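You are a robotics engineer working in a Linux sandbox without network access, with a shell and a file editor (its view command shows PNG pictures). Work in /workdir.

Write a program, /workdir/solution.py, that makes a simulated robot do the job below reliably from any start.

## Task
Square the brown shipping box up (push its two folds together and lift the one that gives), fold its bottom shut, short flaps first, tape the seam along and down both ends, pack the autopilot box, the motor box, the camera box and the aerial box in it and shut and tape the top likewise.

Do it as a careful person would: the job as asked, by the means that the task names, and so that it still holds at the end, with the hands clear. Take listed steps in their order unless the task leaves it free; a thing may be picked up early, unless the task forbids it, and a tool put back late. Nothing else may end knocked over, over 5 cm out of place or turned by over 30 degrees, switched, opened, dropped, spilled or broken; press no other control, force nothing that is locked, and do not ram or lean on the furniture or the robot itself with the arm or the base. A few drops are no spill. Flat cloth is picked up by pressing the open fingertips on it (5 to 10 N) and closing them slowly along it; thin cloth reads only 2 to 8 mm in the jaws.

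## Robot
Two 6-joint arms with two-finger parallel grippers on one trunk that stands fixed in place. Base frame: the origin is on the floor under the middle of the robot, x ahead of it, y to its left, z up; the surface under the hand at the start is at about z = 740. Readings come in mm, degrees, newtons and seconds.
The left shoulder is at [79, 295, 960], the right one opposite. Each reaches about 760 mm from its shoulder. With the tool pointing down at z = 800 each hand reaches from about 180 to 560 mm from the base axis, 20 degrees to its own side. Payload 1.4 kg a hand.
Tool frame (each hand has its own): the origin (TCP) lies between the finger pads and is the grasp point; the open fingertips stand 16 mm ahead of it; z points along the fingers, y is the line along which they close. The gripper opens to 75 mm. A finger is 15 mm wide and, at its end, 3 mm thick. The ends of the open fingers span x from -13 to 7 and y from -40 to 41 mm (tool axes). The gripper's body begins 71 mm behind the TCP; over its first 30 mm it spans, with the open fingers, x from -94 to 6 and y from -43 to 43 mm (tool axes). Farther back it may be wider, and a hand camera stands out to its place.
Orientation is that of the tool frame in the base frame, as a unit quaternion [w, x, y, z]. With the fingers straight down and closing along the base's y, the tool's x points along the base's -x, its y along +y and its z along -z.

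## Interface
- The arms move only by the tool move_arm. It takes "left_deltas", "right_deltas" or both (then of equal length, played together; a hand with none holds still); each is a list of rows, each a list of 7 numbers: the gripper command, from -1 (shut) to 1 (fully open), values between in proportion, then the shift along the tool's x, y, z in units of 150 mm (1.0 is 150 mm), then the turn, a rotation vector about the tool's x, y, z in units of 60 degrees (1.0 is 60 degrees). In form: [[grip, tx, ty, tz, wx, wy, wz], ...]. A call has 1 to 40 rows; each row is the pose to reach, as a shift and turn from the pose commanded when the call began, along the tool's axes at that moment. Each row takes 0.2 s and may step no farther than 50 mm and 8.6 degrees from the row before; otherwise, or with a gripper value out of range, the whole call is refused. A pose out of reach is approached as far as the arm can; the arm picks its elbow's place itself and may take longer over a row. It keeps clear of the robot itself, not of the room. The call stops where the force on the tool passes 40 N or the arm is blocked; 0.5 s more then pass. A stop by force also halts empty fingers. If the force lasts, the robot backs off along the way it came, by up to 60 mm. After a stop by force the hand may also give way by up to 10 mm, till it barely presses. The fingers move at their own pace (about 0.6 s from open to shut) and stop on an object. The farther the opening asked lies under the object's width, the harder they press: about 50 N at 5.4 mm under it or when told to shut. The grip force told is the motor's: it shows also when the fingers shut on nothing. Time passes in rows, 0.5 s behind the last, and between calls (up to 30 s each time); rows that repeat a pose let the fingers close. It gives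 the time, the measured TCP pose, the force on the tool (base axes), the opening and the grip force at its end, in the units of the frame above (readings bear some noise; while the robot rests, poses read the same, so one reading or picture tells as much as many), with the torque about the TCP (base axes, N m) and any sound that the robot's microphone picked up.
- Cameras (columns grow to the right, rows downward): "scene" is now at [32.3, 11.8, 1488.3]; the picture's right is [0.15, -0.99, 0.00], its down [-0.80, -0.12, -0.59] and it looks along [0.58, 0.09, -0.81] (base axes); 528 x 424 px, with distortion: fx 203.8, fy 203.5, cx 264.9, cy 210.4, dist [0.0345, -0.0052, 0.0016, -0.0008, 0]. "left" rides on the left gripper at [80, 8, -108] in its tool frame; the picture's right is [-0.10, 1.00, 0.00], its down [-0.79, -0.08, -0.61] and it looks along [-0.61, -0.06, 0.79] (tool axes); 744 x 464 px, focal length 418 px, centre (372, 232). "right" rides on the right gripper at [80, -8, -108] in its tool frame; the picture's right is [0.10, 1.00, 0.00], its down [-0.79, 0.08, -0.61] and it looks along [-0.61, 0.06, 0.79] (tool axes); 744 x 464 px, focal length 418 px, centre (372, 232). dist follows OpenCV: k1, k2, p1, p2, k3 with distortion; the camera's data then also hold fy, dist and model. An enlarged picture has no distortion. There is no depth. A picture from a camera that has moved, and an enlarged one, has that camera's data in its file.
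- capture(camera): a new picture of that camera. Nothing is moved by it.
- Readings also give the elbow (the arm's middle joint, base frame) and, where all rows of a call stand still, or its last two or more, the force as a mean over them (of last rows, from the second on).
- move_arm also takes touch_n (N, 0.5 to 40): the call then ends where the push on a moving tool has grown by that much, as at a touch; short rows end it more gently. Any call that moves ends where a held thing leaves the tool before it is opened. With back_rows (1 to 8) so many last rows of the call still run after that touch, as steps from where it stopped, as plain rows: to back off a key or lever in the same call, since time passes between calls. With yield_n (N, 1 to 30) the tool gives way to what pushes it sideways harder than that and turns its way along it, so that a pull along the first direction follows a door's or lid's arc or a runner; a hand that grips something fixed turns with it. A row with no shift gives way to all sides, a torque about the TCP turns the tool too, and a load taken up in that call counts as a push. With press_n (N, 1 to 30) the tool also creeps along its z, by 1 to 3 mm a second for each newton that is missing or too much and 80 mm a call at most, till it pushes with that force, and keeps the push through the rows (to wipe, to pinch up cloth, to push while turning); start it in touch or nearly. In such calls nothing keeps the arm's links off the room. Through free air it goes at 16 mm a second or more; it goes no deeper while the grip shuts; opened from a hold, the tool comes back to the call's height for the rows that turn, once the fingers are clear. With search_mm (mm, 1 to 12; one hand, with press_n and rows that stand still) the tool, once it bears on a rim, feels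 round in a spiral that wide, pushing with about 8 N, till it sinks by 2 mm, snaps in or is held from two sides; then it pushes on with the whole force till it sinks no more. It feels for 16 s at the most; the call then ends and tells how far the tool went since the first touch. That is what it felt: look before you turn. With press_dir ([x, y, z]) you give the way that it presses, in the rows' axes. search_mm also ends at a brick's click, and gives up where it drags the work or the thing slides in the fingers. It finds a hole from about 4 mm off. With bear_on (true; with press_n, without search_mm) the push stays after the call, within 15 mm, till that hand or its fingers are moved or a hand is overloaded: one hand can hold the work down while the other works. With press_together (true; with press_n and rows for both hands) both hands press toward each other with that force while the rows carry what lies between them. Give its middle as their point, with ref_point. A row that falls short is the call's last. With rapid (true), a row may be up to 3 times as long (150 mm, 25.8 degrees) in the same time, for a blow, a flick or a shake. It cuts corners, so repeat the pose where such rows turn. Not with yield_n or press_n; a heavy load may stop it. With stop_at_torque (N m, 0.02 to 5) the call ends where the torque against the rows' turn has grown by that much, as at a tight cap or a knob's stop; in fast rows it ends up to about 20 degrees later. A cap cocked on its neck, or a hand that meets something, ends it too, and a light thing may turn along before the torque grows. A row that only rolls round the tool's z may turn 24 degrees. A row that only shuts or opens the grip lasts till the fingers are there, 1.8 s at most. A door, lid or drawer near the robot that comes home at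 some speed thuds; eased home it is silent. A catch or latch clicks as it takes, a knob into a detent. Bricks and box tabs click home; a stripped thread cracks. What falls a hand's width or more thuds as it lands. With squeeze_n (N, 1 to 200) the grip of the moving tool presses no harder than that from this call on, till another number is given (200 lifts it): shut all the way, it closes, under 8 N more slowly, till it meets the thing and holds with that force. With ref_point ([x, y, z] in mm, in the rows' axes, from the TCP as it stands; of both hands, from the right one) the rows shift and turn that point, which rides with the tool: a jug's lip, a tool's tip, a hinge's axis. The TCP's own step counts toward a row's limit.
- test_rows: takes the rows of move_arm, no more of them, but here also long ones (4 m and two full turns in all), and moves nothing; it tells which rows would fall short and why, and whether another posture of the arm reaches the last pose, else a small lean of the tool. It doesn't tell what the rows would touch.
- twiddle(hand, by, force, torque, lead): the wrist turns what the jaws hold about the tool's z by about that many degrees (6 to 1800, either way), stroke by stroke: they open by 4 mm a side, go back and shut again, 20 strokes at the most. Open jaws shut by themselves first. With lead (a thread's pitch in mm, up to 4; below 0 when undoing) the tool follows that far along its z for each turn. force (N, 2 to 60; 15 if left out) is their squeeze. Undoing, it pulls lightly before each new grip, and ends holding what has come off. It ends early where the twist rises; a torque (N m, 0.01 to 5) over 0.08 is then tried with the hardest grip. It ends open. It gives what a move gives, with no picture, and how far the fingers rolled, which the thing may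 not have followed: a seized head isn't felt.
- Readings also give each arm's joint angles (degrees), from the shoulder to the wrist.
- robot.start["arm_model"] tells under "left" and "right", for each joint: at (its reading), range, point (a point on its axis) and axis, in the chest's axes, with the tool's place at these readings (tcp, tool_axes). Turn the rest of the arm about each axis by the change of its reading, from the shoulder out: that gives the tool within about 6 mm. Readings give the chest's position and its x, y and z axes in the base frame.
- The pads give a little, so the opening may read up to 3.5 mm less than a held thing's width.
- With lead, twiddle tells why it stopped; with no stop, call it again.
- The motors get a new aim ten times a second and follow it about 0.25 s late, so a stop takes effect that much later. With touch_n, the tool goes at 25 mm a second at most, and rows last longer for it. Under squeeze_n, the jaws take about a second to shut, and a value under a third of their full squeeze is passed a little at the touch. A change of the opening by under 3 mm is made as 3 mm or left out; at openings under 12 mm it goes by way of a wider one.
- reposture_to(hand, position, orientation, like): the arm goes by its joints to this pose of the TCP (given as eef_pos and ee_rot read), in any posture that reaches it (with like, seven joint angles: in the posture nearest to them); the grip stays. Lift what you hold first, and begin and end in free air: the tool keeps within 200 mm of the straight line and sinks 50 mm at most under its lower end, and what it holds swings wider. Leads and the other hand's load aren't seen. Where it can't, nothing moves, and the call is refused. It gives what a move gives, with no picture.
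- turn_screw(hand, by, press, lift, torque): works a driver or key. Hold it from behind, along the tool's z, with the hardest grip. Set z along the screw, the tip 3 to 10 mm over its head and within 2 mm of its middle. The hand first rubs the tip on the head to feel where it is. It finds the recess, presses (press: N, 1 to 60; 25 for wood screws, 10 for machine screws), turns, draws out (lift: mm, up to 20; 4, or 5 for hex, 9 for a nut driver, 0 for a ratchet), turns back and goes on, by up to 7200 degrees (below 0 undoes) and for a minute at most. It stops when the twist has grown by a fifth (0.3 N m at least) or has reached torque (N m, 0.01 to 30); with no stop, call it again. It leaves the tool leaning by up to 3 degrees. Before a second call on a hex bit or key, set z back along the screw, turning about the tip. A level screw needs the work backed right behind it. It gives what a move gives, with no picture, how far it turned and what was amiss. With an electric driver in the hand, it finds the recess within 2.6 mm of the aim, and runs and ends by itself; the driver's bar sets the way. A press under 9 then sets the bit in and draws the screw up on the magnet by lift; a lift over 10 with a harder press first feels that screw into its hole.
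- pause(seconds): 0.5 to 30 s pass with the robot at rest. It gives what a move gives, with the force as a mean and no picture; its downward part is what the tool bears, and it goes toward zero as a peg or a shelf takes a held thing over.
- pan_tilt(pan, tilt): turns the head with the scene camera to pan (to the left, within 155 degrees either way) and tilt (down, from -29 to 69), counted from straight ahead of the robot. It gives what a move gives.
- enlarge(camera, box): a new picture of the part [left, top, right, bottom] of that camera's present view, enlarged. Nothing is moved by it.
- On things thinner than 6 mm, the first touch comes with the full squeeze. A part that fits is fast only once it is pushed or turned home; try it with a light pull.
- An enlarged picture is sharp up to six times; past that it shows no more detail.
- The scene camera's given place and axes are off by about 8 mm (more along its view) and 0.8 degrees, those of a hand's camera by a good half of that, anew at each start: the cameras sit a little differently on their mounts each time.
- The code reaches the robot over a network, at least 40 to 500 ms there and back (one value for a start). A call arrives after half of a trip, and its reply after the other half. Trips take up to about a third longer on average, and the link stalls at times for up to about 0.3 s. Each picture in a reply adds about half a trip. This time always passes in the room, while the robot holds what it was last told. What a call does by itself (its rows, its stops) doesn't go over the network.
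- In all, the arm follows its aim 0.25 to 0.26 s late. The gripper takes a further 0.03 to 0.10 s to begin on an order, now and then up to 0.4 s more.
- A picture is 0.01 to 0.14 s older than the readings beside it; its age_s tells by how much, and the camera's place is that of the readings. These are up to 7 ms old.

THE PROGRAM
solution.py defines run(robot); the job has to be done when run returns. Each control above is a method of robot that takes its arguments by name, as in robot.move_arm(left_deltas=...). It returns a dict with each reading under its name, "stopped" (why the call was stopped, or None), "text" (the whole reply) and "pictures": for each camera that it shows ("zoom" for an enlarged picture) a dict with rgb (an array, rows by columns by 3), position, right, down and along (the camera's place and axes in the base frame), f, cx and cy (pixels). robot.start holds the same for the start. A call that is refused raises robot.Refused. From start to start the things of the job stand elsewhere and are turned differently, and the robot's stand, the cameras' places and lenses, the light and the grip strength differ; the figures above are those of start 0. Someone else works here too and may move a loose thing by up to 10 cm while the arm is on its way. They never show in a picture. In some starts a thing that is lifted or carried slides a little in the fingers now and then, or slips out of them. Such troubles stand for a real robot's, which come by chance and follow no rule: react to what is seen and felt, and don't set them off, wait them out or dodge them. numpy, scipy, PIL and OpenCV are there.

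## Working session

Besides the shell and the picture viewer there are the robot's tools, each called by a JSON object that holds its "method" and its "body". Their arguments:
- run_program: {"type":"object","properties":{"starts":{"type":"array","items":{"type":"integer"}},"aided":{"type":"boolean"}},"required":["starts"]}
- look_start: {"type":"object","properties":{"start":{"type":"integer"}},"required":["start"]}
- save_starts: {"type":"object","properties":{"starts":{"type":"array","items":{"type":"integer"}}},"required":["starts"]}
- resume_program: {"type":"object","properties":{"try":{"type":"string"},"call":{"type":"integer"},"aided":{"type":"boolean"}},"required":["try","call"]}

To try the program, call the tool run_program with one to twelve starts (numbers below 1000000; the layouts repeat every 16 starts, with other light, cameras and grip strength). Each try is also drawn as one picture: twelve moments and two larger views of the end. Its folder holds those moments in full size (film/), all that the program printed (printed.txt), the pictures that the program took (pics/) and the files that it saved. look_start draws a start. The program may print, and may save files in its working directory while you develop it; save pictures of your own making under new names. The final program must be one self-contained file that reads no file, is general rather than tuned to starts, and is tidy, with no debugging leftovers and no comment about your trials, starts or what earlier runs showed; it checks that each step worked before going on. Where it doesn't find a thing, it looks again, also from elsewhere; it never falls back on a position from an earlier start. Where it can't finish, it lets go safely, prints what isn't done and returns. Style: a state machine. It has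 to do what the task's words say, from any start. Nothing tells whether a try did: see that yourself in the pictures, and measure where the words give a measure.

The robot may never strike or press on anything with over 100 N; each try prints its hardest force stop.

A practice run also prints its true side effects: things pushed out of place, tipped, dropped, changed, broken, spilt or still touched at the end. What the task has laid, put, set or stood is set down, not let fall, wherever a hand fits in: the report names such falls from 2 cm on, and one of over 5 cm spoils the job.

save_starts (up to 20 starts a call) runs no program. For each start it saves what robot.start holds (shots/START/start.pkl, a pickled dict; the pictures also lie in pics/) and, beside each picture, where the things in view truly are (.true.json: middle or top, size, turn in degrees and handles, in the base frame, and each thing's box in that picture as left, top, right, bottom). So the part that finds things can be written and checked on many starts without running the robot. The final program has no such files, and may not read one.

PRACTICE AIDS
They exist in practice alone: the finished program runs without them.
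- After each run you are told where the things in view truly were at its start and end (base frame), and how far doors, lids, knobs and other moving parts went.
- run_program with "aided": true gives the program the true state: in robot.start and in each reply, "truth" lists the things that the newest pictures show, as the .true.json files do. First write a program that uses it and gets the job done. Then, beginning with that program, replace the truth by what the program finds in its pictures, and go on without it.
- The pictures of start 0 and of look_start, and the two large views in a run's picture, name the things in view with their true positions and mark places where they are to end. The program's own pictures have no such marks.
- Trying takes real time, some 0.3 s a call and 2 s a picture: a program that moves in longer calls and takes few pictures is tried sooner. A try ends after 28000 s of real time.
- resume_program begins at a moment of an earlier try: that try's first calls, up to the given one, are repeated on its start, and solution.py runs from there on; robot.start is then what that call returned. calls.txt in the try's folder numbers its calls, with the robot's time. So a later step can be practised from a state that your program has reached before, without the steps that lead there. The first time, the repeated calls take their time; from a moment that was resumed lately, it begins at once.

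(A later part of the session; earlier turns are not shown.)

{"method": "run_program", "body": {"starts": [1,2,14,6,11], "aided": true}}

```text
start 1: the program crashed; ended at 21 s after 25 calls; force stops 0; side effects: none; picture: runs/069_start1/film.png
truly, at the start (base frame, mm): autopilot box middle [307.0, 15.0, 755.0], turned -75.0 degrees; brown shipping box inside top [377.0, -313.0, 818.0], turned -1.0 degrees; motor box middle [243.0, -93.0, 760.0], turned -96.0 degrees; camera box middle [407.0, 35.0, 757.0], turned 126.0 degrees; aerial box middle [556.0, 53.0, 755.0], turned -120.0 degrees; brown shipping box left wall middle [343.0, -268.0, 748.0], turned to 2.0 degrees (shut 90.0, open 0.0); brown shipping box left bottom flap middle [341.0, -353.0, 748.0], turned to 0.0 degrees (shut 90.0, open 0.0); brown shipping box left top flap middle [344.0, -183.0, 748.0], turned to 0.0 degrees (shut 90.0, open 0.0); brown shipping box front bottom flap middle [376.0, -357.0, 742.0], turned to 0.0 degrees (shut 90.0, open 0.0); brown shipping box front top flap middle [379.0, -179.0, 742.0], turned to 0.0 degrees (shut 90.0, open 0.0); brown shipping box back wall middle [528.0, -270.0, 751.0], turned to 178.0 degrees (shut 90.0, open 0.0); brown shipping box back bottom flap middle [526.0, -359.0, 751.0], turned to 0.0 degrees (shut 90.0, open 0.0); brown shipping box back top flap middle [529.0, -182.0, 751.0], turned to 0.0 degrees (shut 90.0, open 0.0); red tape gun middle [420.0, -653.0, 769.0], turned -20.0 degrees
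truly, at the end (base frame, mm): autopilot box middle [307.0, 15.0, 755.0], turned -75.0 degrees; brown shipping box inside top [377.0, -313.0, 818.0], turned -1.0 degrees; motor box middle [243.0, -93.0, 760.0], turned -96.0 degrees; camera box middle [407.0, 35.0, 757.0], turned 126.0 degrees; aerial box middle [556.0, 53.0, 755.0], turned -120.0 degrees; brown shipping box front top flap middle [379.0, -179.0, 742.0], turned to 0.0 degrees (shut 90.0, open 0.0); brown shipping box left top flap middle [344.0, -183.0, 748.0], turned to 0.0 degrees (shut 90.0, open 0.0); brown shipping box back top flap middle [529.0, -182.0, 751.0], turned to 0.0 degrees (shut 90.0, open 0.0); brown shipping box left wall middle [343.0, -268.0, 748.0], turned to 2.0 degrees (shut 90.0, open 0.0); brown shipping box back wall middle [528.0, -270.0, 751.0], turned to 178.0 degrees (shut 90.0, open 0.0); brown shipping box left bottom flap middle [341.0, -353.0, 748.0], turned to 0.0 degrees (shut 90.0, open 0.0); brown shipping box front bottom flap middle [376.0, -357.0, 742.0], turned to 0.0 degrees (shut 90.0, open 0.0); brown shipping box back bottom flap middle [526.0, -359.0, 751.0], turned to 0.0 degrees (shut 90.0, open 0.0)
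truly, parts that move: brown shipping box left wall turns from 90 (shut) to 0 (open) degrees: 2 at the start, 2 to 2 on the way, 2 at the end; brown shipping box left bottom flap turns from 90 (shut) to 0 (open) degrees: 0 at the start, 0 to 0 on the way, 0 at the end; brown shipping box left top flap turns from 90 (shut) to 0 (open) degrees: 0 at the start, 0 to 0 on the way, 0 at the end; brown shipping box front bottom flap turns from 90 (shut) to 0 (open) degrees: 0 at the start, 0 to 0 on the way, 0 at the end; brown shipping box front top flap turns from 90 (shut) to 0 (open) degrees: 0 at the start, 0 to 0 on the way, 0 at the end; brown shipping box back wall turns from 90 (shut) to 0 (open) degrees: 178 at the start, 178 to 178 on the way, 178 at the end; brown shipping box back bottom flap turns from 90 (shut) to 0 (open) degrees: 0 at the start, 0 to 0 on the way, 0 at the end; brown shipping box back top flap turns from 90 (shut) to 0 (open) degrees: 0 at the start, 0 to 0 on the way, 0 at the end
Traceback (most recent call last):
  File "solution.py", line 1971, in run
    instrument(job); job.calibrate(); job.survey()
                     ~~~~~~~~~~~~~^^
  File "solution.py", line 1940, in state
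    return fn()
  File "solution.py", line 948, in calibrate
    self.rig.travel({h: point_aim(vec(x, y * h.side - 40, z), lean(heading * h.side, tilt) @ rz(roll * h.side))
    ~~~~~~~~~~~~~~~^^^^^^^^^^^^^^^^^^^^^^^^^^^^^^^^^^^^^^^^^^^^^^^^^^^^^^^^^^^^^^^^^^^^^^^^^^^^^^^^^^^^^^^^^^^^
  File "solution.py", line 399, in travel
    self.do(*legs or [aims])
    ~~~~~~~^^^^^^^^^^^^^^^^^
  File "solution.py", line 382, in do
    raise Trouble('a move was stopped: %s' % self.stopped)
<run_path>.Trouble: a move was stopped: it would meet the robot

start 2: the program crashed; ended at 20 s after 24 calls; force stops 0; side effects: none; picture: runs/069_start2/film.png
truly, at the start (base frame, mm): brown shipping box middle [433.0, -257.0, 742.0], turned -90.0 degrees; autopilot box middle [479.0, 141.0, 755.0], turned -3.0 degrees; brown shipping box inside top [389.0, -258.0, 818.0], turned -90.0 degrees; motor box middle [324.0, 155.0, 760.0], turned 19.0 degrees; camera box middle [385.0, -77.0, 757.0], turned 33.0 degrees; aerial box middle [539.0, 46.0, 755.0], turned -146.0 degrees; brown shipping box left bottom flap middle [348.0, -223.0, 748.0], turned to 0.0 degrees (shut 90.0, open 0.0); brown shipping box front bottom flap middle [345.0, -258.0, 742.0], turned to 0.0 degrees (shut 90.0, open 0.0); brown shipping box left wall middle [433.0, -222.0, 748.0], turned to 2.0 degrees (shut 90.0, open 0.0); brown shipping box back bottom flap middle [346.0, -408.0, 751.0], turned to 0.0 degrees (shut 90.0, open 0.0); brown shipping box back wall middle [435.0, -407.0, 751.0], turned to 178.0 degrees (shut 90.0, open 0.0); brown shipping box left top flap middle [518.0, -221.0, 748.0], turned to 0.0 degrees (shut 90.0, open 0.0); brown shipping box front top flap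 middle [522.0, -257.0, 742.0], turned to 0.0 degrees (shut 90.0, open 0.0); brown shipping box back top flap middle [523.0, -406.0, 751.0], turned to 0.0 degrees (shut 90.0, open 0.0)
truly, at the end (base frame, mm): brown shipping box middle [433.0, -257.0, 742.0], turned -90.0 degrees; autopilot box middle [479.0, 141.0, 755.0], turned -3.0 degrees; brown shipping box inside top [389.0, -258.0, 818.0], turned -90.0 degrees; motor box middle [324.0, 155.0, 760.0], turned 19.0 degrees; camera box middle [385.0, -77.0, 757.0], turned 33.0 degrees; aerial box middle [539.0, 46.0, 755.0], turned -146.0 degrees; brown shipping box left bottom flap middle [348.0, -223.0, 748.0], turned to 0.0 degrees (shut 90.0, open 0.0); brown shipping box left wall middle [433.0, -222.0, 748.0], turned to 2.0 degrees (shut 90.0, open 0.0); brown shipping box front bottom flap middle [345.0, -258.0, 742.0], turned to 0.0 degrees (shut 90.0, open 0.0); brown shipping box left top flap middle [518.0, -221.0, 748.0], turned to 0.0 degrees (shut 90.0, open 0.0); brown shipping box front top flap middle [522.0, -257.0, 742.0], turned to 0.0 degrees (shut 90.0, open 0.0); brown shipping box back wall middle [435.0, -407.0, 751.0], turned to 178.0 degrees (shut 90.0, open 0.0); brown shipping box back bottom flap middle [346.0, -408.0, 751.0], turned to 0.0 degrees (shut 90.0, open 0.0); leaflet middle [741.0, -241.0, 873.0], turned -94.0 degrees; brown shipping box back top flap middle [523.0, -406.0, 751.0], turned to 0.0 degrees (shut 90.0, open 0.0)
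truly, parts that move: brown shipping box left bottom flap turns from 90 (shut) to 0 (open) degrees: 0 at the start, 0 to 0 on the way, 0 at the end; brown shipping box front bottom flap turns from 90 (shut) to 0 (open) degrees: 0 at the start, 0 to 0 on the way, 0 at the end; brown shipping box left wall turns from 90 (shut) to 0 (open) degrees: 2 at the start, 2 to 2 on the way, 2 at the end; brown shipping box back bottom flap turns from 90 (shut) to 0 (open) degrees: 0 at the start, 0 to 0 on the way, 0 at the end; brown shipping box back wall turns from 90 (shut) to 0 (open) degrees: 178 at the start, 178 to 178 on the way, 178 at the end; brown shipping box left top flap turns from 90 (shut) to 0 (open) degrees: 0 at the start, 0 to 0 on the way, 0 at the end; brown shipping box front top flap turns from 90 (shut) to 0 (open) degrees: 0 at the start, 0 to 0 on the way, 0 at the end; brown shipping box back top flap turns from 90 (shut) to 0 (open) degrees: 0 at the start, 0 to 0 on the way, 0 at the end
Traceback (most recent call last):
  File "solution.py", line 1971, in run
    instrument(job); job.calibrate(); job.survey()
                     ~~~~~~~~~~~~~^^
  File "solution.py", line 1940, in state
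    return fn()
  File "solution.py", line 948, in calibrate
    self.rig.travel({h: point_aim(vec(x, y * h.side - 40, z), lean(heading * h.side, tilt) @ rz(roll * h.side))
    ~~~~~~~~~~~~~~~^^^^^^^^^^^^^^^^^^^^^^^^^^^^^^^^^^^^^^^^^^^^^^^^^^^^^^^^^^^^^^^^^^^^^^^^^^^^^^^^^^^^^^^^^^^^
  File "solution.py", line 399, in travel
    self.do(*legs or [aims])
    ~~~~~~~^^^^^^^^^^^^^^^^^
  File "solution.py", line 382, in do
    raise Trouble('a move was stopped: %s' % self.stopped)
<run_path>.Trouble: a move was stopped: it would meet the robot

start 14: the program crashed; ended at 28 s after 24 calls; force stops 0; side effects: none; picture: runs/069_start14/film.png
truly, at the start (base frame, mm): brown shipping box middle [536.0, -253.0, 742.0], turned -109.0 degrees; autopilot box middle [379.0, 40.0, 755.0], turned -156.0 degrees; brown shipping box inside top [494.0, -239.0, 818.0], turned -109.0 degrees; motor box middle [500.0, 53.0, 760.0], turned 118.0 degrees; camera box middle [338.0, -90.0, 757.0], turned -161.0 degrees; aerial box middle [565.0, 204.0, 755.0], turned -149.0 degrees; brown shipping box front bottom flap middle [452.0, -224.0, 742.0], turned to 0.0 degrees (shut 90.0, open 0.0); brown shipping box left bottom flap middle [467.0, -192.0, 748.0], turned to 0.0 degrees (shut 90.0, open 0.0); brown shipping box back bottom flap middle [402.0, -365.0, 751.0], turned to 0.0 degrees (shut 90.0, open 0.0); brown shipping box left wall middle [547.0, -220.0, 748.0], turned to 2.0 degrees (shut 90.0, open 0.0); brown shipping box back wall middle [486.0, -395.0, 751.0], turned to 178.0 degrees (shut 90.0, open 0.0); brown shipping box left top flap middle [627.0, -249.0, 748.0], turned to 0.0 degrees (shut 90.0, open 0.0); brown shipping box front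 top flap middle [620.0, -283.0, 742.0], turned to 0.0 degrees (shut 90.0, open 0.0); brown shipping box back top flap middle [570.0, -424.0, 751.0], turned to 0.0 degrees (shut 90.0, open 0.0)
truly, at the end (base frame, mm): brown shipping box middle [536.0, -253.0, 742.0], turned -109.0 degrees; autopilot box middle [379.0, 40.0, 755.0], turned -156.0 degrees; brown shipping box inside top [494.0, -239.0, 818.0], turned -109.0 degrees; motor box middle [500.0, 53.0, 760.0], turned 118.0 degrees; camera box middle [338.0, -90.0, 757.0], turned -161.0 degrees; aerial box middle [565.0, 204.0, 755.0], turned -149.0 degrees; brown shipping box left bottom flap middle [467.0, -192.0, 748.0], turned to 0.0 degrees (shut 90.0, open 0.0); brown shipping box front bottom flap middle [452.0, -224.0, 742.0], turned to 0.0 degrees (shut 90.0, open 0.0); brown shipping box left wall middle [547.0, -220.0, 748.0], turned to 2.0 degrees (shut 90.0, open 0.0); brown shipping box back bottom flap middle [402.0, -365.0, 751.0], turned to 0.0 degrees (shut 90.0, open 0.0); brown shipping box left top flap middle [627.0, -249.0, 748.0], turned to 0.0 degrees (shut 90.0, open 0.0); brown shipping box right bottom flap middle [394.0, -400.0, 744.0], turned to -0.0 degrees (shut 90.0, open 0.0); brown shipping box front top flap middle [620.0, -283.0, 742.0], turned to 0.0 degrees (shut 90.0, open 0.0); brown shipping box back wall middle [486.0, -395.0, 751.0], turned to 178.0 degrees (shut 90.0, open 0.0); brown shipping box back top flap middle [570.0, -424.0, 751.0], turned to 0.0 degrees (shut 90.0, open 0.0)
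truly, parts that move: brown shipping box front bottom flap turns from 90 (shut) to 0 (open) degrees: 0 at the start, 0 to 0 on the way, 0 at the end; brown shipping box left bottom flap turns from 90 (shut) to 0 (open) degrees: 0 at the start, 0 to 0 on the way, 0 at the end; brown shipping box back bottom flap turns from 90 (shut) to 0 (open) degrees: 0 at the start, 0 to 0 on the way, 0 at the end; brown shipping box left wall turns from 90 (shut) to 0 (open) degrees: 2 at the start, 2 to 2 on the way, 2 at the end; brown shipping box back wall turns from 90 (shut) to 0 (open) degrees: 178 at the start, 178 to 178 on the way, 178 at the end; brown shipping box left top flap turns from 90 (shut) to 0 (open) degrees: 0 at the start, 0 to 0 on the way, 0 at the end; brown shipping box front top flap turns from 90 (shut) to 0 (open) degrees: 0 at the start, 0 to 0 on the way, 0 at the end; brown shipping box back top flap turns from 90 (shut) to 0 (open) degrees: 0 at the start, 0 to 0 on the way, 0 at the end
Traceback (most recent call last):
  File "solution.py", line 1971, in run
    instrument(job); job.calibrate(); job.survey()
                     ~~~~~~~~~~~~~^^
  File "solution.py", line 1940, in state
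    return fn()
  File "solution.py", line 948, in calibrate
    self.rig.travel({h: point_aim(vec(x, y * h.side - 40, z), lean(heading * h.side, tilt) @ rz(roll * h.side))
    ~~~~~~~~~~~~~~~^^^^^^^^^^^^^^^^^^^^^^^^^^^^^^^^^^^^^^^^^^^^^^^^^^^^^^^^^^^^^^^^^^^^^^^^^^^^^^^^^^^^^^^^^^^^
  File "solution.py", line 399, in travel
    self.do(*legs or [aims])
    ~~~~~~~^^^^^^^^^^^^^^^^^
  File "solution.py", line 382, in do
    raise Trouble('a move was stopped: %s' % self.stopped)
<run_path>.Trouble: a move was stopped: stopped in row 5 (left hand): the arm was blocked (arm near the other arm); the commanded pose is now the measured one

start 6: the program crashed; ended at 23 s after 25 calls; force stops 0; side effects: none; picture: runs/069_start6/film.png
truly, at the start (base frame, mm): brown shipping box middle [279.0, -163.0, 742.0], turned -76.0 degrees; autopilot box middle [461.0, -108.0, 755.0], turned 83.0 degrees; brown shipping box inside top [236.0, -174.0, 818.0], turned -76.0 degrees; motor box middle [404.0, 94.0, 760.0], turned 108.0 degrees; camera box middle [302.0, 110.0, 757.0], turned 57.0 degrees; aerial box middle [573.0, 82.0, 755.0], turned -11.0 degrees; brown shipping box back top flap middle [401.0, -288.0, 751.0], turned to 0.0 degrees (shut 90.0, open 0.0); brown shipping box back wall middle [314.0, -309.0, 751.0], turned to 178.0 degrees (shut 90.0, open 0.0); brown shipping box back bottom flap middle [228.0, -330.0, 751.0], turned to 0.0 degrees (shut 90.0, open 0.0); brown shipping box front top flap middle [365.0, -143.0, 742.0], turned to 0.0 degrees (shut 90.0, open 0.0); brown shipping box left top flap middle [353.0, -109.0, 748.0], turned to 0.0 degrees (shut 90.0, open 0.0); brown shipping box left wall middle [271.0, -129.0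, 748.0], turned to 2.0 degrees (shut 90.0, open 0.0); brown shipping box front bottom flap middle [193.0, -184.0, 742.0], turned to 0.0 degrees (shut 90.0, open 0.0); red tape gun middle [417.0, -525.0, 769.0], turned -4.0 degrees; brown shipping box left bottom flap middle [188.0, -149.0, 748.0], turned to 0.0 degrees (shut 90.0, open 0.0); leaflet middle [699.0, -212.0, 873.0], turned -78.0 degrees
truly, at the end (base frame, mm): brown shipping box middle [279.0, -163.0, 742.0], turned -76.0 degrees; autopilot box middle [461.0, -108.0, 755.0], turned 83.0 degrees; brown shipping box inside top [236.0, -174.0, 818.0], turned -76.0 degrees; motor box middle [404.0, 94.0, 760.0], turned 108.0 degrees; camera box middle [302.0, 110.0, 757.0], turned 57.0 degrees; aerial box middle [573.0, 82.0, 755.0], turned -11.0 degrees; brown shipping box left top flap middle [353.0, -109.0, 748.0], turned to 0.0 degrees (shut 90.0, open 0.0); brown shipping box front top flap middle [365.0, -143.0, 742.0], turned to 0.0 degrees (shut 90.0, open 0.0); brown shipping box left wall middle [271.0, -129.0, 748.0], turned to 2.0 degrees (shut 90.0, open 0.0); brown shipping box back top flap middle [401.0, -288.0, 751.0], turned to 0.0 degrees (shut 90.0, open 0.0); brown shipping box left bottom flap middle [188.0, -149.0, 748.0], turned to 0.0 degrees (shut 90.0, open 0.0); brown shipping box front bottom flap middle [193.0, -184.0, 742.0], turned to 0.0 degrees (shut 90.0, open 0.0); brown shipping box back wall middle [314.0, -309.0, 751.0], turned to 178.0 degrees (shut 90.0, open 0.0); leaflet middle [699.0, -212.0, 873.0], turned -78.0 degrees; brown shipping box back bottom flap middle [228.0, -330.0, 751.0], turned to 0.0 degrees (shut 90.0, open 0.0)
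truly, parts that move: brown shipping box back top flap turns from 90 (shut) to 0 (open) degrees: 0 at the start, 0 to 0 on the way, 0 at the end; brown shipping box back wall turns from 90 (shut) to 0 (open) degrees: 178 at the start, 178 to 178 on the way, 178 at the end; brown shipping box back bottom flap turns from 90 (shut) to 0 (open) degrees: 0 at the start, 0 to 0 on the way, 0 at the end; brown shipping box front top flap turns from 90 (shut) to 0 (open) degrees: 0 at the start, 0 to 0 on the way, 0 at the end; brown shipping box left top flap turns from 90 (shut) to 0 (open) degrees: 0 at the start, 0 to 0 on the way, 0 at the end; brown shipping box left wall turns from 90 (shut) to 0 (open) degrees: 2 at the start, 2 to 2 on the way, 2 at the end; brown shipping box front bottom flap turns from 90 (shut) to 0 (open) degrees: 0 at the start, 0 to 0 on the way, 0 at the end; brown shipping box left bottom flap turns from 90 (shut) to 0 (open) degrees: 0 at the start, 0 to 0 on the way, 0 at the end
Traceback (most recent call last):
  File "solution.py", line 1971, in run
    instrument(job); job.calibrate(); job.survey()
                     ~~~~~~~~~~~~~^^
  File "solution.py", line 1940, in state
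    return fn()
  File "solution.py", line 948, in calibrate
    self.rig.travel({h: point_aim(vec(x, y * h.side - 40, z), lean(heading * h.side, tilt) @ rz(roll * h.side))
    ~~~~~~~~~~~~~~~^^^^^^^^^^^^^^^^^^^^^^^^^^^^^^^^^^^^^^^^^^^^^^^^^^^^^^^^^^^^^^^^^^^^^^^^^^^^^^^^^^^^^^^^^^^^
  File "solution.py", line 399, in travel
    self.do(*legs or [aims])
    ~~~~~~~^^^^^^^^^^^^^^^^^
  File "solution.py", line 382, in do
    raise Trouble('a move was stopped: %s' % self.stopped)
<run_path>.Trouble: a move was stopped: it would meet the robot

start 11: the program crashed; ended at 26 s after 25 calls; force stops 0; side effects: none; picture: runs/069_start11/film.png
truly, at the start (base frame, mm): brown shipping box middle [420.0, -237.0, 742.0], turned -101.0 degrees; autopilot box middle [427.0, 19.0, 755.0], turned -172.0 degrees; brown shipping box inside top [377.0, -229.0, 818.0], turned -101.0 degrees; motor box middle [641.0, 4.0, 760.0], turned -121.0 degrees; camera box middle [499.0, 112.0, 757.0], turned 165.0 degrees; aerial box middle [611.0, 157.0, 755.0], turned -99.0 degrees; brown shipping box left bottom flap middle [343.0, -187.0, 748.0], turned to 0.0 degrees (shut 90.0, open 0.0); brown shipping box front bottom flap middle [333.0, -221.0, 742.0], turned to 0.0 degrees (shut 90.0, open 0.0); brown shipping box left wall middle [427.0, -203.0, 748.0], turned to 2.0 degrees (shut 90.0, open 0.0); brown shipping box back bottom flap middle [305.0, -368.0, 751.0], turned to 0.0 degrees (shut 90.0, open 0.0); brown shipping box left top flap middle [510.0, -218.0, 748.0], turned to 0.0 degrees (shut 90.0, open 0.0); brown shipping box back wall middle [392.0, -384.0, 751.0], turned to 178.0 degrees (shut 90.0, open 0.0); brown shipping box back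 top flap middle [480.0, -401.0, 751.0], turned to 0.0 degrees (shut 90.0, open 0.0)
truly, at the end (base frame, mm): brown shipping box middle [420.0, -237.0, 742.0], turned -101.0 degrees; autopilot box middle [427.0, 19.0, 755.0], turned -172.0 degrees; motor box middle [641.0, 4.0, 760.0], turned -121.0 degrees; camera box middle [499.0, 112.0, 757.0], turned 165.0 degrees; aerial box middle [611.0, 157.0, 755.0], turned -99.0 degrees; brown shipping box left bottom flap middle [343.0, -187.0, 748.0], turned to 0.0 degrees (shut 90.0, open 0.0); brown shipping box left wall middle [427.0, -203.0, 748.0], turned to 2.0 degrees (shut 90.0, open 0.0); brown shipping box front bottom flap middle [333.0, -221.0, 742.0], turned to 0.0 degrees (shut 90.0, open 0.0); brown shipping box left top flap middle [510.0, -218.0, 748.0], turned to 0.0 degrees (shut 90.0, open 0.0); brown shipping box front top flap middle [508.0, -254.0, 742.0], turned to 0.0 degrees (shut 90.0, open 0.0); brown shipping box back bottom flap middle [305.0, -368.0, 751.0], turned to 0.0 degrees (shut 90.0, open 0.0); brown shipping box back wall middle [392.0, -384.0, 751.0], turned to 178.0 degrees (shut 90.0, open 0.0); brown shipping box back top flap middle [480.0, -401.0, 751.0], turned to 0.0 degrees (shut 90.0, open 0.0)
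truly, parts that move: brown shipping box left bottom flap turns from 90 (shut) to 0 (open) degrees: 0 at the start, 0 to 0 on the way, 0 at the end; brown shipping box front bottom flap turns from 90 (shut) to 0 (open) degrees: 0 at the start, 0 to 0 on the way, 0 at the end; brown shipping box left wall turns from 90 (shut) to 0 (open) degrees: 2 at the start, 2 to 2 on the way, 2 at the end; brown shipping box back bottom flap turns from 90 (shut) to 0 (open) degrees: 0 at the start, 0 to 0 on the way, 0 at the end; brown shipping box left top flap turns from 90 (shut) to 0 (open) degrees: 0 at the start, 0 to 0 on the way, 0 at the end; brown shipping box back wall turns from 90 (shut) to 0 (open) degrees: 178 at the start, 178 to 178 on the way, 178 at the end; brown shipping box back top flap turns from 90 (shut) to 0 (open) degrees: 0 at the start, 0 to 0 on the way, 0 at the end; brown shipping box front top flap turns from 90 (shut) to 0 (open) degrees: 0 at the start, 0 to 0 on the way, 0 at the end
Traceback (most recent call last):
  File "solution.py", line 1971, in run
    instrument(job); job.calibrate(); job.survey()
                     ~~~~~~~~~~~~~^^
  File "solution.py", line 1940, in state
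    return fn()
  File "solution.py", line 948, in calibrate
    self.rig.travel({h: point_aim(vec(x, y * h.side - 40, z), lean(heading * h.side, tilt) @ rz(roll * h.side))
    ~~~~~~~~~~~~~~~^^^^^^^^^^^^^^^^^^^^^^^^^^^^^^^^^^^^^^^^^^^^^^^^^^^^^^^^^^^^^^^^^^^^^^^^^^^^^^^^^^^^^^^^^^^^
  File "solution.py", line 399, in travel
    self.do(*legs or [aims])
    ~~~~~~~^^^^^^^^^^^^^^^^^
  File "solution.py", line 382, in do
    raise Trouble('a move was stopped: %s' % self.stopped)
<run_path>.Trouble: a move was stopped: it would meet the robot
```

```bash
cd /workdir; cat src/a_arm.py
```

```text
"""Squares up a flat shipping box, shuts and tapes its bottom, packs four small boxes and shuts and tapes its top."""
import re
from collections import Counter
from itertools import islice, product

import cv2
import numpy as np
from scipy.optimize import least_squares
from scipy.spatial.transform import Rotation as Rot


class Trouble(Exception):
    """A step cannot be done as planned."""


class Moved(Trouble):
    """A thing is no longer where it was seen."""


# ---------------------------------------------------------------- geometry (mm, degrees, newtons)

UP = np.array([0.0, 0.0, 1.0])


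def vec(*values):
    return np.array(values, float)


def unit(v):
    return np.asarray(v, float) / np.linalg.norm(v)


def sin(deg):
    return np.sin(np.radians(deg))


def cos(deg):
    return np.cos(np.radians(deg))


def rx(deg):
    return vec([1, 0, 0], [0, cos(deg), -sin(deg)], [0, sin(deg), cos(deg)])


def ry(deg):
    return vec([cos(deg), 0, sin(deg)], [0, 1, 0], [-sin(deg), 0, cos(deg)])


def rz(deg):
    return vec([cos(deg), -sin(deg), 0], [sin(deg), cos(deg), 0], [0, 0, 1])


def bearing(v):
    return np.degrees(np.arctan2(v[1], v[0]))


def wrap(deg, period=360):
    return (deg + period / 2) % period - period / 2


def corners(xs, ys, zs):
    return np.array([(x, y, z) for x in xs for y in ys for z in zs], float)


TABLE = 740.0
DOWN = np.diag([-1.0, 1.0, -1.0])


class Place:
    """Where a thing stands on the table and how it is turned."""

    def __init__(self, x, y, yaw):
        self.x, self.y, self.yaw = x, y, yaw
        self.p, self.R = vec(x, y, TABLE), rz(yaw)

    def at(self, *point):
        return self.p + self.R @ point

    def all(self, points):
        return self.p + points @ self.R.T

    def local(self, points):
        return (points - self.p) @ self.R

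    def moved(self, u, v, turn=0.0):
        return Place(*self.at(u, v, 0)[:2], self.yaw + turn)

    def toward(self, other, share):
        return Place(*(self.p + (other.p - self.p) * share)[:2], self.yaw + wrap(other.yaw - self.yaw) * share)

    def near(self, other, mm, deg):
        return np.linalg.norm(self.p - other.p) < mm and abs(wrap(self.yaw - other.yaw)) < deg


class Block:
    """The room that solids (arrays of points) take up, as an upright cuboid turned like a place."""

    def __init__(self, place, solids):
        points = place.local(np.concatenate(solids))
        self.place, self.low, self.high = place, points.min(axis=0), points.max(axis=0)

    def distance(self, points):
        local = self.place.local(points)
        return np.linalg.norm(np.maximum(np.maximum(self.low - local, local - self.high), 0), axis=-1)


def lean(heading, tilt, side=0.0):
    """A tool that points down, but by `tilt` toward the heading and by `side` to the left of it."""
    return rz(heading) @ rx(side) @ ry(-tilt) @ DOWN


# ---------------------------------------------------------------- the arms

LEFT, RIGHT = 1, -1
LIMITS = vec([-148, 173], [-88, 118], [2, 175], [-88, 88], [2, 178], [-118, 118])
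STIFFNESS = vec(80, 80, 80, 10, 10, 10)
FRICTION = vec(0.23, 0.55, 0.38, 0.28, 0.32, 0.28)
MOST_BEND = 126.0
FLANGE = vec([0, 0, 1], [0, 1, 0], [-1, 0, 0])
WRIST_TO_TCP = vec(44, 0, 166.3)
TIP = vec(0, 0, 16)
LENS = vec(80, 0, -108)
GRIPPER = vec([-46, 0, -100, 48], [-44, 0, -160, 44], [25, 0, -120, 28], [80, 0, -108, 29])
FINGER = vec([-3, 2, 10, 6], [-11, 7, -10, 12], [-22, 11, -33, 17], [-38, 14, -55, 22])


def arm_base(side):
    return vec(60, 300 * side, 960)


def forward(side, q):
    """The tool's position and axes at these joint angles, and the points and axes of the six joints."""
    R0 = rz(-side * q[0])
    shoulder = arm_base(side) + R0 @ [20, 0, 0]
    elbow = shoulder + R0 @ ry(q[1]) @ [0, 0, 264]
    wrist = elbow + R0 @ ry(q[1] + q[2] - 90) @ [245, 0, 60]
    R3 = R0 @ ry(q[1] + q[2] + q[3] - 90)
    swivel = wrist + R3 @ [74, 0, 0]
    R = R3 @ rz(side * (q[4] - 90)) @ rx(-side * q[5]) @ FLANGE
    points = np.array([arm_base(side), shoulder, elbow, wrist, swivel, swivel])
    axes = np.array([-side * UP, R0[:, 1], R0[:, 1], R0[:, 1], side * R3[:, 2], -side * R[:, 2]])
    return swivel + R @ WRIST_TO_TCP, R, points, axes


def inverse(side, p, R):
    """The joint angles for a pose, and how much farther the arm could stretch."""
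    w = p - R @ WRIST_TO_TCP - arm_base(side)
    L = rz(-bearing(w)) @ R @ FLANGE.T
    swivel = np.degrees(np.arcsin(np.clip(L[1, 0], -1, 1)))
    pitch = wrap(bearing((L[0, 0], -L[2, 0])) - 60) + 60
    M = rz(-swivel) @ ry(-pitch) @ L
    out, up = np.hypot(w[0], w[1]) - 20 - 74 * cos(pitch), w[2] + 74 * sin(pitch)
    a, b, span = 264.0, np.hypot(245, 60), np.hypot(out, up)
    d = np.clip(span, 15.0, a + b - 0.01)
    bend = 180 - np.degrees(np.arccos((a * a + b * b - d * d) / (2 * a * b)))
    q2 = bearing((up, out)) - np.degrees(np.arccos((a * a + d * d - b * b) / (2 * a * d)))
    q3 = bend + bearing((245, 60))
    q = vec(-side * bearing(w), q2, q3, pitch - q2 - q3 + 90, 90 + side * swivel, -side * bearing(M[1:, 1]))
    return q, a + b - 2 - span


def plate_room(side, q):
    """How far the wrist and its camera keep from the plate that carries the arms."""
    p, R, joints, _ = forward(side, q)
    parts = [(p + R @ LENS, 32), (joints[3], 42), (joints[4], 42)]
    return min(np.hypot(max(c[0] - 165, 0), max(c[2] - 835, 0)) - r for c, r in parts)


class Aim:
    """A pose of a hand, its grip command, and the push that it gives there at a point of the tool."""

    def __init__(self, p=None, R=None, grip=None, push=(0, 0, 0), at=TIP):
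        self.p, self.R, self.grip, self.push, self.at = p, R, grip, vec(*push), at

    def after(self, last):
        p, R, grip = (b if a is None else a for a, b in zip((self.p, self.R, self.grip), (last.p, last.R, last.grip)))
        return Aim(p, R, grip, self.push, self.at)

    def point(self):
        return self.p + self.R @ self.at

    def shifted(self, by, grip=None, push=(0, 0, 0)):
        return Aim(self.p + by, self.R, self.grip if grip is None else grip, push, self.at)

    def back(self, mm, grip=None):
        return self.shifted(-mm * self.R[:, 2], grip)

    def wrench(self):
        return np.r_[self.push, np.cross(self.R @ self.at / 1000, self.push)]


SHUT = -1.0


def gap(mm):
    """The grip command for an opening."""
    return min(mm / 37.5 - 1, 1.0)


def point_aim(point, R, grip=SHUT, push=(0, 0, 0), at=TIP):
    return Aim(point - R @ at, R, grip, push, at)


class Hand:
    """What a hand reads and is told. Its aims are true poses: its joints read off by `zero`, its place by `offset`."""

    def __init__(self, name, side, reply):
        self.name, self.side = name, side
        self.zero, self.offset = np.zeros(6), np.zeros(3)
        self.bear()
        self.read(reply)
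        self.rest(gap(self.width), self.reading)

    def bear(self, weight=0.0, at=(0, 0, 0), bulk=()):
        """Notes what the hand holds: its weight, where that acts, and balls (x, y, z, radius) round it."""
        self.weight, self.weight_at, self.bulk = weight, vec(*at), np.reshape(bulk, (-1, 4))

    def read(self, reply):
        w, x, y, z = reply[self.name + '_ee_rot']
        self.reading = vec(*reply[self.name + '_eef_pos']), Rot.from_quat([x, y, z, w]).as_matrix()
        self.q = np.delete(vec(*reply[self.name + '_joint angles']), 2)
        self.width = reply[self.name + '_grip_width']
        self.p, self.R = self.pose(self.q)

    def adjust(self, zero, offset):
        q = self.joints(self.aim.p, self.aim.R)
        self.zero, self.offset = zero, offset
        (self.p, self.R), self.aim = self.pose(self.q), self.posed(q, self.aim.grip)

    def pose(self, q):
        p, R = forward(self.side, q + self.zero)[:2]
        return p + self.offset, R

    def rest(self, grip, sent):
        """Makes the hand aim where it is, given the pose that it was last sent to."""
        self.sent, self.aim = sent, Aim(self.p, self.R, grip)
        self.lead, self.bias = np.zeros(6), np.zeros(6)

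    def point(self, at=TIP):
        return self.p + self.R @ at

    def error(self):
        return self.point(self.aim.at) - self.aim.point()

    def joints(self, p, R):
        return inverse(self.side, p - self.offset, R)[0] - self.zero

    def leeway(self, *aims):
        """The least margin of these aims to the joints' limits, to full stretch and to the plate (below 0: unusable)."""
        margins = []
        for aim in aims:
            q, stretch = inverse(self.side, aim.p - self.offset, aim.R)
            q = q - self.zero
            margins += [*q - LIMITS[:, 0], *LIMITS[:, 1] - q, stretch / 5, plate_room(self.side, q)]
        return min(margins)

    def azimuth(self, point):
        return bearing(point - arm_base(self.side))

    def posed(self, q, grip=None):
        return Aim(*self.pose(q), grip)

    def balls(self, aim):
        """Balls round the hand, its forearm and its load: their centres and radii."""
        finger = FINGER + (0, 18.75 * (1 + (self.aim.grip if aim.grip is None else aim.grip)), 0, 0)
        parts = np.r_[GRIPPER, finger, finger * (1, -1, 1, 1), self.bulk]
        elbow, wrist, swivel = forward(self.side, self.joints(aim.p, aim.R) + self.zero)[2][2:5] + self.offset
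        arm = [swivel, wrist, wrist + (elbow - wrist) / 3, wrist + (elbow - wrist) / 1.5]
        return np.r_[aim.p + parts[:, :3] @ aim.R.T, arm], np.r_[parts[:, 3], 42, 45, 42, 42]

    def room(self, aim, blocks, others=()):
        """How far the hand keeps from the table, from each block, and from each other set of balls."""
        centres, radii = self.balls(aim)
        gaps = [centres[:, 2] - TABLE] + [block.distance(centres) for block in blocks]
        gaps += [np.min(np.linalg.norm(centres[:, None] - c, axis=2) - r, axis=1) for c, r in others]
        return np.min(np.array(gaps) - radii, axis=1)

    def route(self, aim, blocks, others):
        """Three aims between which the joints can swing to an aim, raising the arm as far as things in the way need."""
        q0, q1 = self.joints(self.aim.p, self.aim.R), self.joints(aim.p, aim.R)
        need = np.minimum(20, np.minimum(self.room(self.aim, blocks, others), self.room(aim, blocks, others)) - 3)
        least, best = min(self.leeway(self.aim), 0.0) - 0.4, (-np.inf, None)
        raises = [vec(0, -up, fold, 0, 0, 0) for up, fold in ((0, 0), (10, 0), (22, 0), (22, 14), (38, 0), (45, 22))]
        for a, b in sorted(product(raises, raises), key=lambda pair: np.abs(pair).sum()):
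            stops = [q0, q0 + a, q1 + b, q1]
            way = [q for u, v in zip(stops, stops[1:]) for q in np.linspace(u, v, int(np.abs(v - u).max() / 5) + 2)]
            aims = [self.posed(q, aim.grip) for q in way]
            if self.leeway(*aims) > least and all(np.allclose(self.joints(m.p, m.R), q, atol=1) for m, q in zip(aims, way)):
                spare = min(np.min(self.room(m, blocks, others) - need) for m in aims)
                best = max(best, (spare, stops), key=lambda b: b[0])
                if spare >= 0:
                    break
        if best[0] < -18:
            raise Trouble('the %s hand finds no way to %s' % (self.name, np.round(aim.p)))
        return [self.posed(best[1][1]), self.posed(best[1][2], aim.grip), aim]

    def way(self, start, end, swing=False):
        """The pose at each share of a leg: on a straight line, or with the joints turning evenly."""
        if swing:
            q0, q1 = self.joints(start.p, start.R), self.joints(end.p, end.R)
            return lambda share: self.pose(q0 + (q1 - q0) * share)
        turn = Rot.from_matrix(start.R.T @ end.R).as_rotvec()
        a, b = start.p + start.R @ end.at, end.point()

        def straight(share):
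            R = start.R @ Rot.from_rotvec(turn * share).as_matrix()
            return a + (b - a) * share - R @ end.at, R
        return straight

    def command(self, q, wrench):
        """The pose to ask for so that the soft joints come to rest at q while giving this wrench, or most of it."""
        p, R, points, axes = forward(self.side, q + self.zero)
        unbent, room = forward(self.side, q)[0], min(plate_room(self.side, q) - 6, 16)
        for share in np.arange(1.0, 0.0, -0.03):
            force = share * wrench[:3] + UP * self.weight
            torque = share * wrench[3:] + np.cross(R @ self.weight_at / 1000, UP) * self.weight
            load = np.sum(axes * (torque + np.cross((p - points) / 1000, force)), axis=1)
            asked = np.clip(q + np.degrees(load / STIFFNESS) + self.lead + self.bias, LIMITS[:, 0] + 0.3, LIMITS[:, 1] - 0.3)
            asked[2] = max(asked[2], 20.0)
            pose = forward(self.side, asked)[:2]
            if np.linalg.norm(pose[0] - unbent) < MOST_BEND and plate_room(self.side, asked) > room:
                break
        return pose

    def correct(self, gain=0.8, most=6.0):
        """Adds what the hand still lacks of its aim to its command, up to a push of about `most` newtons."""
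        bias = self.bias + gain * (self.joints(self.aim.p, self.aim.R) - self.q)
        self.bias = bias / max(1.0, np.max(np.abs(bias) / (most * vec(0.3, 0.3, 0.3, 1.2, 1.0, 0.6))))


def rows_needed(poses, step):
    """How many rows a list of evenly spaced poses takes."""
    pace = max(max(np.linalg.norm(b[0] - a[0]) / step, np.degrees(Rot.from_matrix(a[1].T @ b[1]).magnitude()) / 7.5)
               for a, b in zip(poses, poses[1:]))
    return max(1, int(np.ceil((len(poses) - 1) * pace)))


FELL_SHORT = re.compile(r'(left|right) hand out of reach.*?row (\d+).*?short by ([\d.]+) mm')


class Leg:
    """A stretch of motion: aims by hand, its least number of rows, its longest step, and whether the joints swing."""

    def __init__(self, aims, rows=1, step=40.0, swing=False):
        self.aims, self.rows, self.step, self.swing = aims, rows, step, swing


class Rig:
    """Moves the two soft arms, feeding forward the forces, loads and joint friction that would bend them off."""

    def __init__(self, robot):
        self.robot, self.heard, self.snaps, self.stopped = robot, '', 0, None
        self.hands = Hand('left', LEFT, robot.start), Hand('right', RIGHT, robot.start)

    def go(self, *legs, **options):
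        """Plays legs (a bare dict of aims is a plain leg). Tells whether they ran without a stop."""
        legs = [leg if isinstance(leg, Leg) else Leg(leg) for leg in legs]
        used = [h for h in self.hands if any(h in leg.aims for leg in legs)]
        now, plan = {h: h.aim for h in used}, {h: [] for h in used}
        for leg in legs:
            to = {h: leg.aims[h].after(now[h]) if h in leg.aims else now[h] for h in used}
            ways = {h: h.way(now[h], to[h], leg.swing) for h in used}
            n = max([leg.rows] + [int(np.linalg.norm(to[h].push - now[h].push) / 4 + 0.99) for h in used] +
                    [rows_needed([way(s) for s in np.linspace(0, 1, 9)], leg.step) for way in ways.values()])
            for h in used:
                least = min(h.leeway(now[h]), 0.0) - 0.5
                for s in np.arange(1, n + 1) / n:
                    p, R = ways[h](s)
                    if h.leeway(Aim(p, R)) < least:
                        raise Trouble('the %s hand cannot reach %s' % (h.name, np.round(p)))
                    wrench = now[h].wrench() * (1 - s) + to[h].wrench() * s
                    grip = now[h].grip if leg.swing and s < 0.5 else to[h].grip
                    plan[h].append((h.joints(p, R), wrench, grip, leg.swing and h in leg.aims))
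            now = to
        rows = {h: self.commands(h, plan[h]) for h in used}
        for h in used:
            h.aim = now[h]
        return self.send(rows, options)

    def do(self, *legs, **options):
        if not self.go(*legs, **options):
            raise Trouble('a move was stopped: %s' % self.stopped)
        for h in self.hands:
            if np.linalg.norm(h.error()) > 42:
                raise Trouble('the %s hand is held up' % h.name)

    def travel(self, aims, blocks):
        """Takes hands through free air to their aims."""
        routes = {}
        for h, aim in aims.items():
            others = [o.balls(a) for o in self.hands if o is not h for a in (o.aim, aims.get(o, o.aim))]
            routes[h] = h.route(aim, blocks, others)
        now, legs = {h: h.aim for h in aims}, []
        for stage in zip(*routes.values()):
            to = dict(zip(routes, stage))
            if any(np.linalg.norm(to[h].p - now[h].p) > 0.5 for h in aims):
                legs.append(Leg(to, swing=True))
            now = to
        self.do(*legs or [aims])

    @staticmethod
    def commands(h, plan):
        rows, last = [], h.joints(h.aim.p, h.aim.R)
        for q, wrench, grip, afresh in plan:
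            h.lead, last = np.clip(h.lead + q - last, -FRICTION, FRICTION), q
            h.bias = h.bias * (0.6 if afresh else 1.0)
            rows.append(h.command(q, wrench) + (grip,))
        return rows

    def send(self, rows, options):
        """Sends rows, parting those that step too far. After a stop the hands aim where they are."""
        fine, last, self.heard = [], {h: h.sent for h in rows}, ''
        for row in zip(*rows.values()):
            row = dict(zip(rows, row))
            n = max(rows_needed([last[h], row[h]], 46.0) for h in rows)
            ways = {h: h.way(Aim(*last[h]), Aim(*row[h][:2], at=np.zeros(3))) for h in rows}
            fine += [{h: ways[h](k / n) + row[h][2:] for h in rows} for k in range(1, n + 1)]
            last = {h: row[h][:2] for h in rows}
        while fine:
            part, deltas = fine[:40], {}
            for h in rows:
                p0, R0 = h.sent
                deltas[h.name + '_deltas'] = [
                    np.r_[grip, R0.T @ (p - p0) / 150, np.degrees(Rot.from_matrix(R0.T @ R).as_rotvec()) / 60].tolist()
                    for p, R, grip in (row[h] for row in part)]
            reply = self.note(self.robot.move_arm(**deltas, **options))
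            short = {hand: (int(row), float(mm)) for hand, row, mm in FELL_SHORT.findall(reply['text'])}
            count = min([len(part)] + [row for row, _ in short.values()])
            for h in rows:
                (p, R, grip), before = part[count - 1][h], part[count - 2][h][0] if count > 1 else h.sent[0]
                lacking = short.get(h.name, (0, 0.0))[1]
                h.sent = p + (before - p) * lacking / max(np.linalg.norm(before - p), lacking, 1e-6), R
                if reply['stopped']:
                    h.rest(part[0][h][2], h.reading)
                elif any(mm > 8 for _, mm in short.values()):
                    h.rest(grip, h.sent)
                    self.stopped = 'it would meet the robot'
            if self.stopped:
                return False
            fine = fine[count:]
        return True

    def note(self, reply):
        for h in self.hands:
            h.read(reply)
        self.stopped = reply['stopped']
        heard = ' '.join(line for line in reply['text'].splitlines() if line.startswith('heard'))
        self.heard, self.snaps = self.heard + heard, self.snaps + ('snap' in heard)
        return reply

    def resync(self, h):
        """Sends a free hand to its aim by an absolute order if it is far off: a stop leaves its command unknown."""
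        if np.linalg.norm(h.error()) > 7 or Rot.from_matrix(h.R.T @ h.aim.R).magnitude() > np.radians(1.8):
            h.sent, h.bias = forward(h.side, h.joints(h.aim.p, h.aim.R))[:2], np.zeros(6)
            self.note(self.robot.reposture_to(hand=h.name, position=h.sent[0].tolist(), like=np.insert(h.q, 2, 0).tolist(),
                                              orientation=np.roll(Rot.from_matrix(h.sent[1]).as_quat(), 1).tolist()))

    def wait(self, seconds):
        self.note(self.robot.pause(seconds=seconds))

    def settle(self, *hands, within=2.0, tries=3):
        """Brings free hands onto their aims."""
        for _ in range(tries):
            off = [h for h in hands if np.linalg.norm(h.error()) > within]
            for h in off:
                h.correct()
            if off:
                self.go({h: h.aim for h in off})
```

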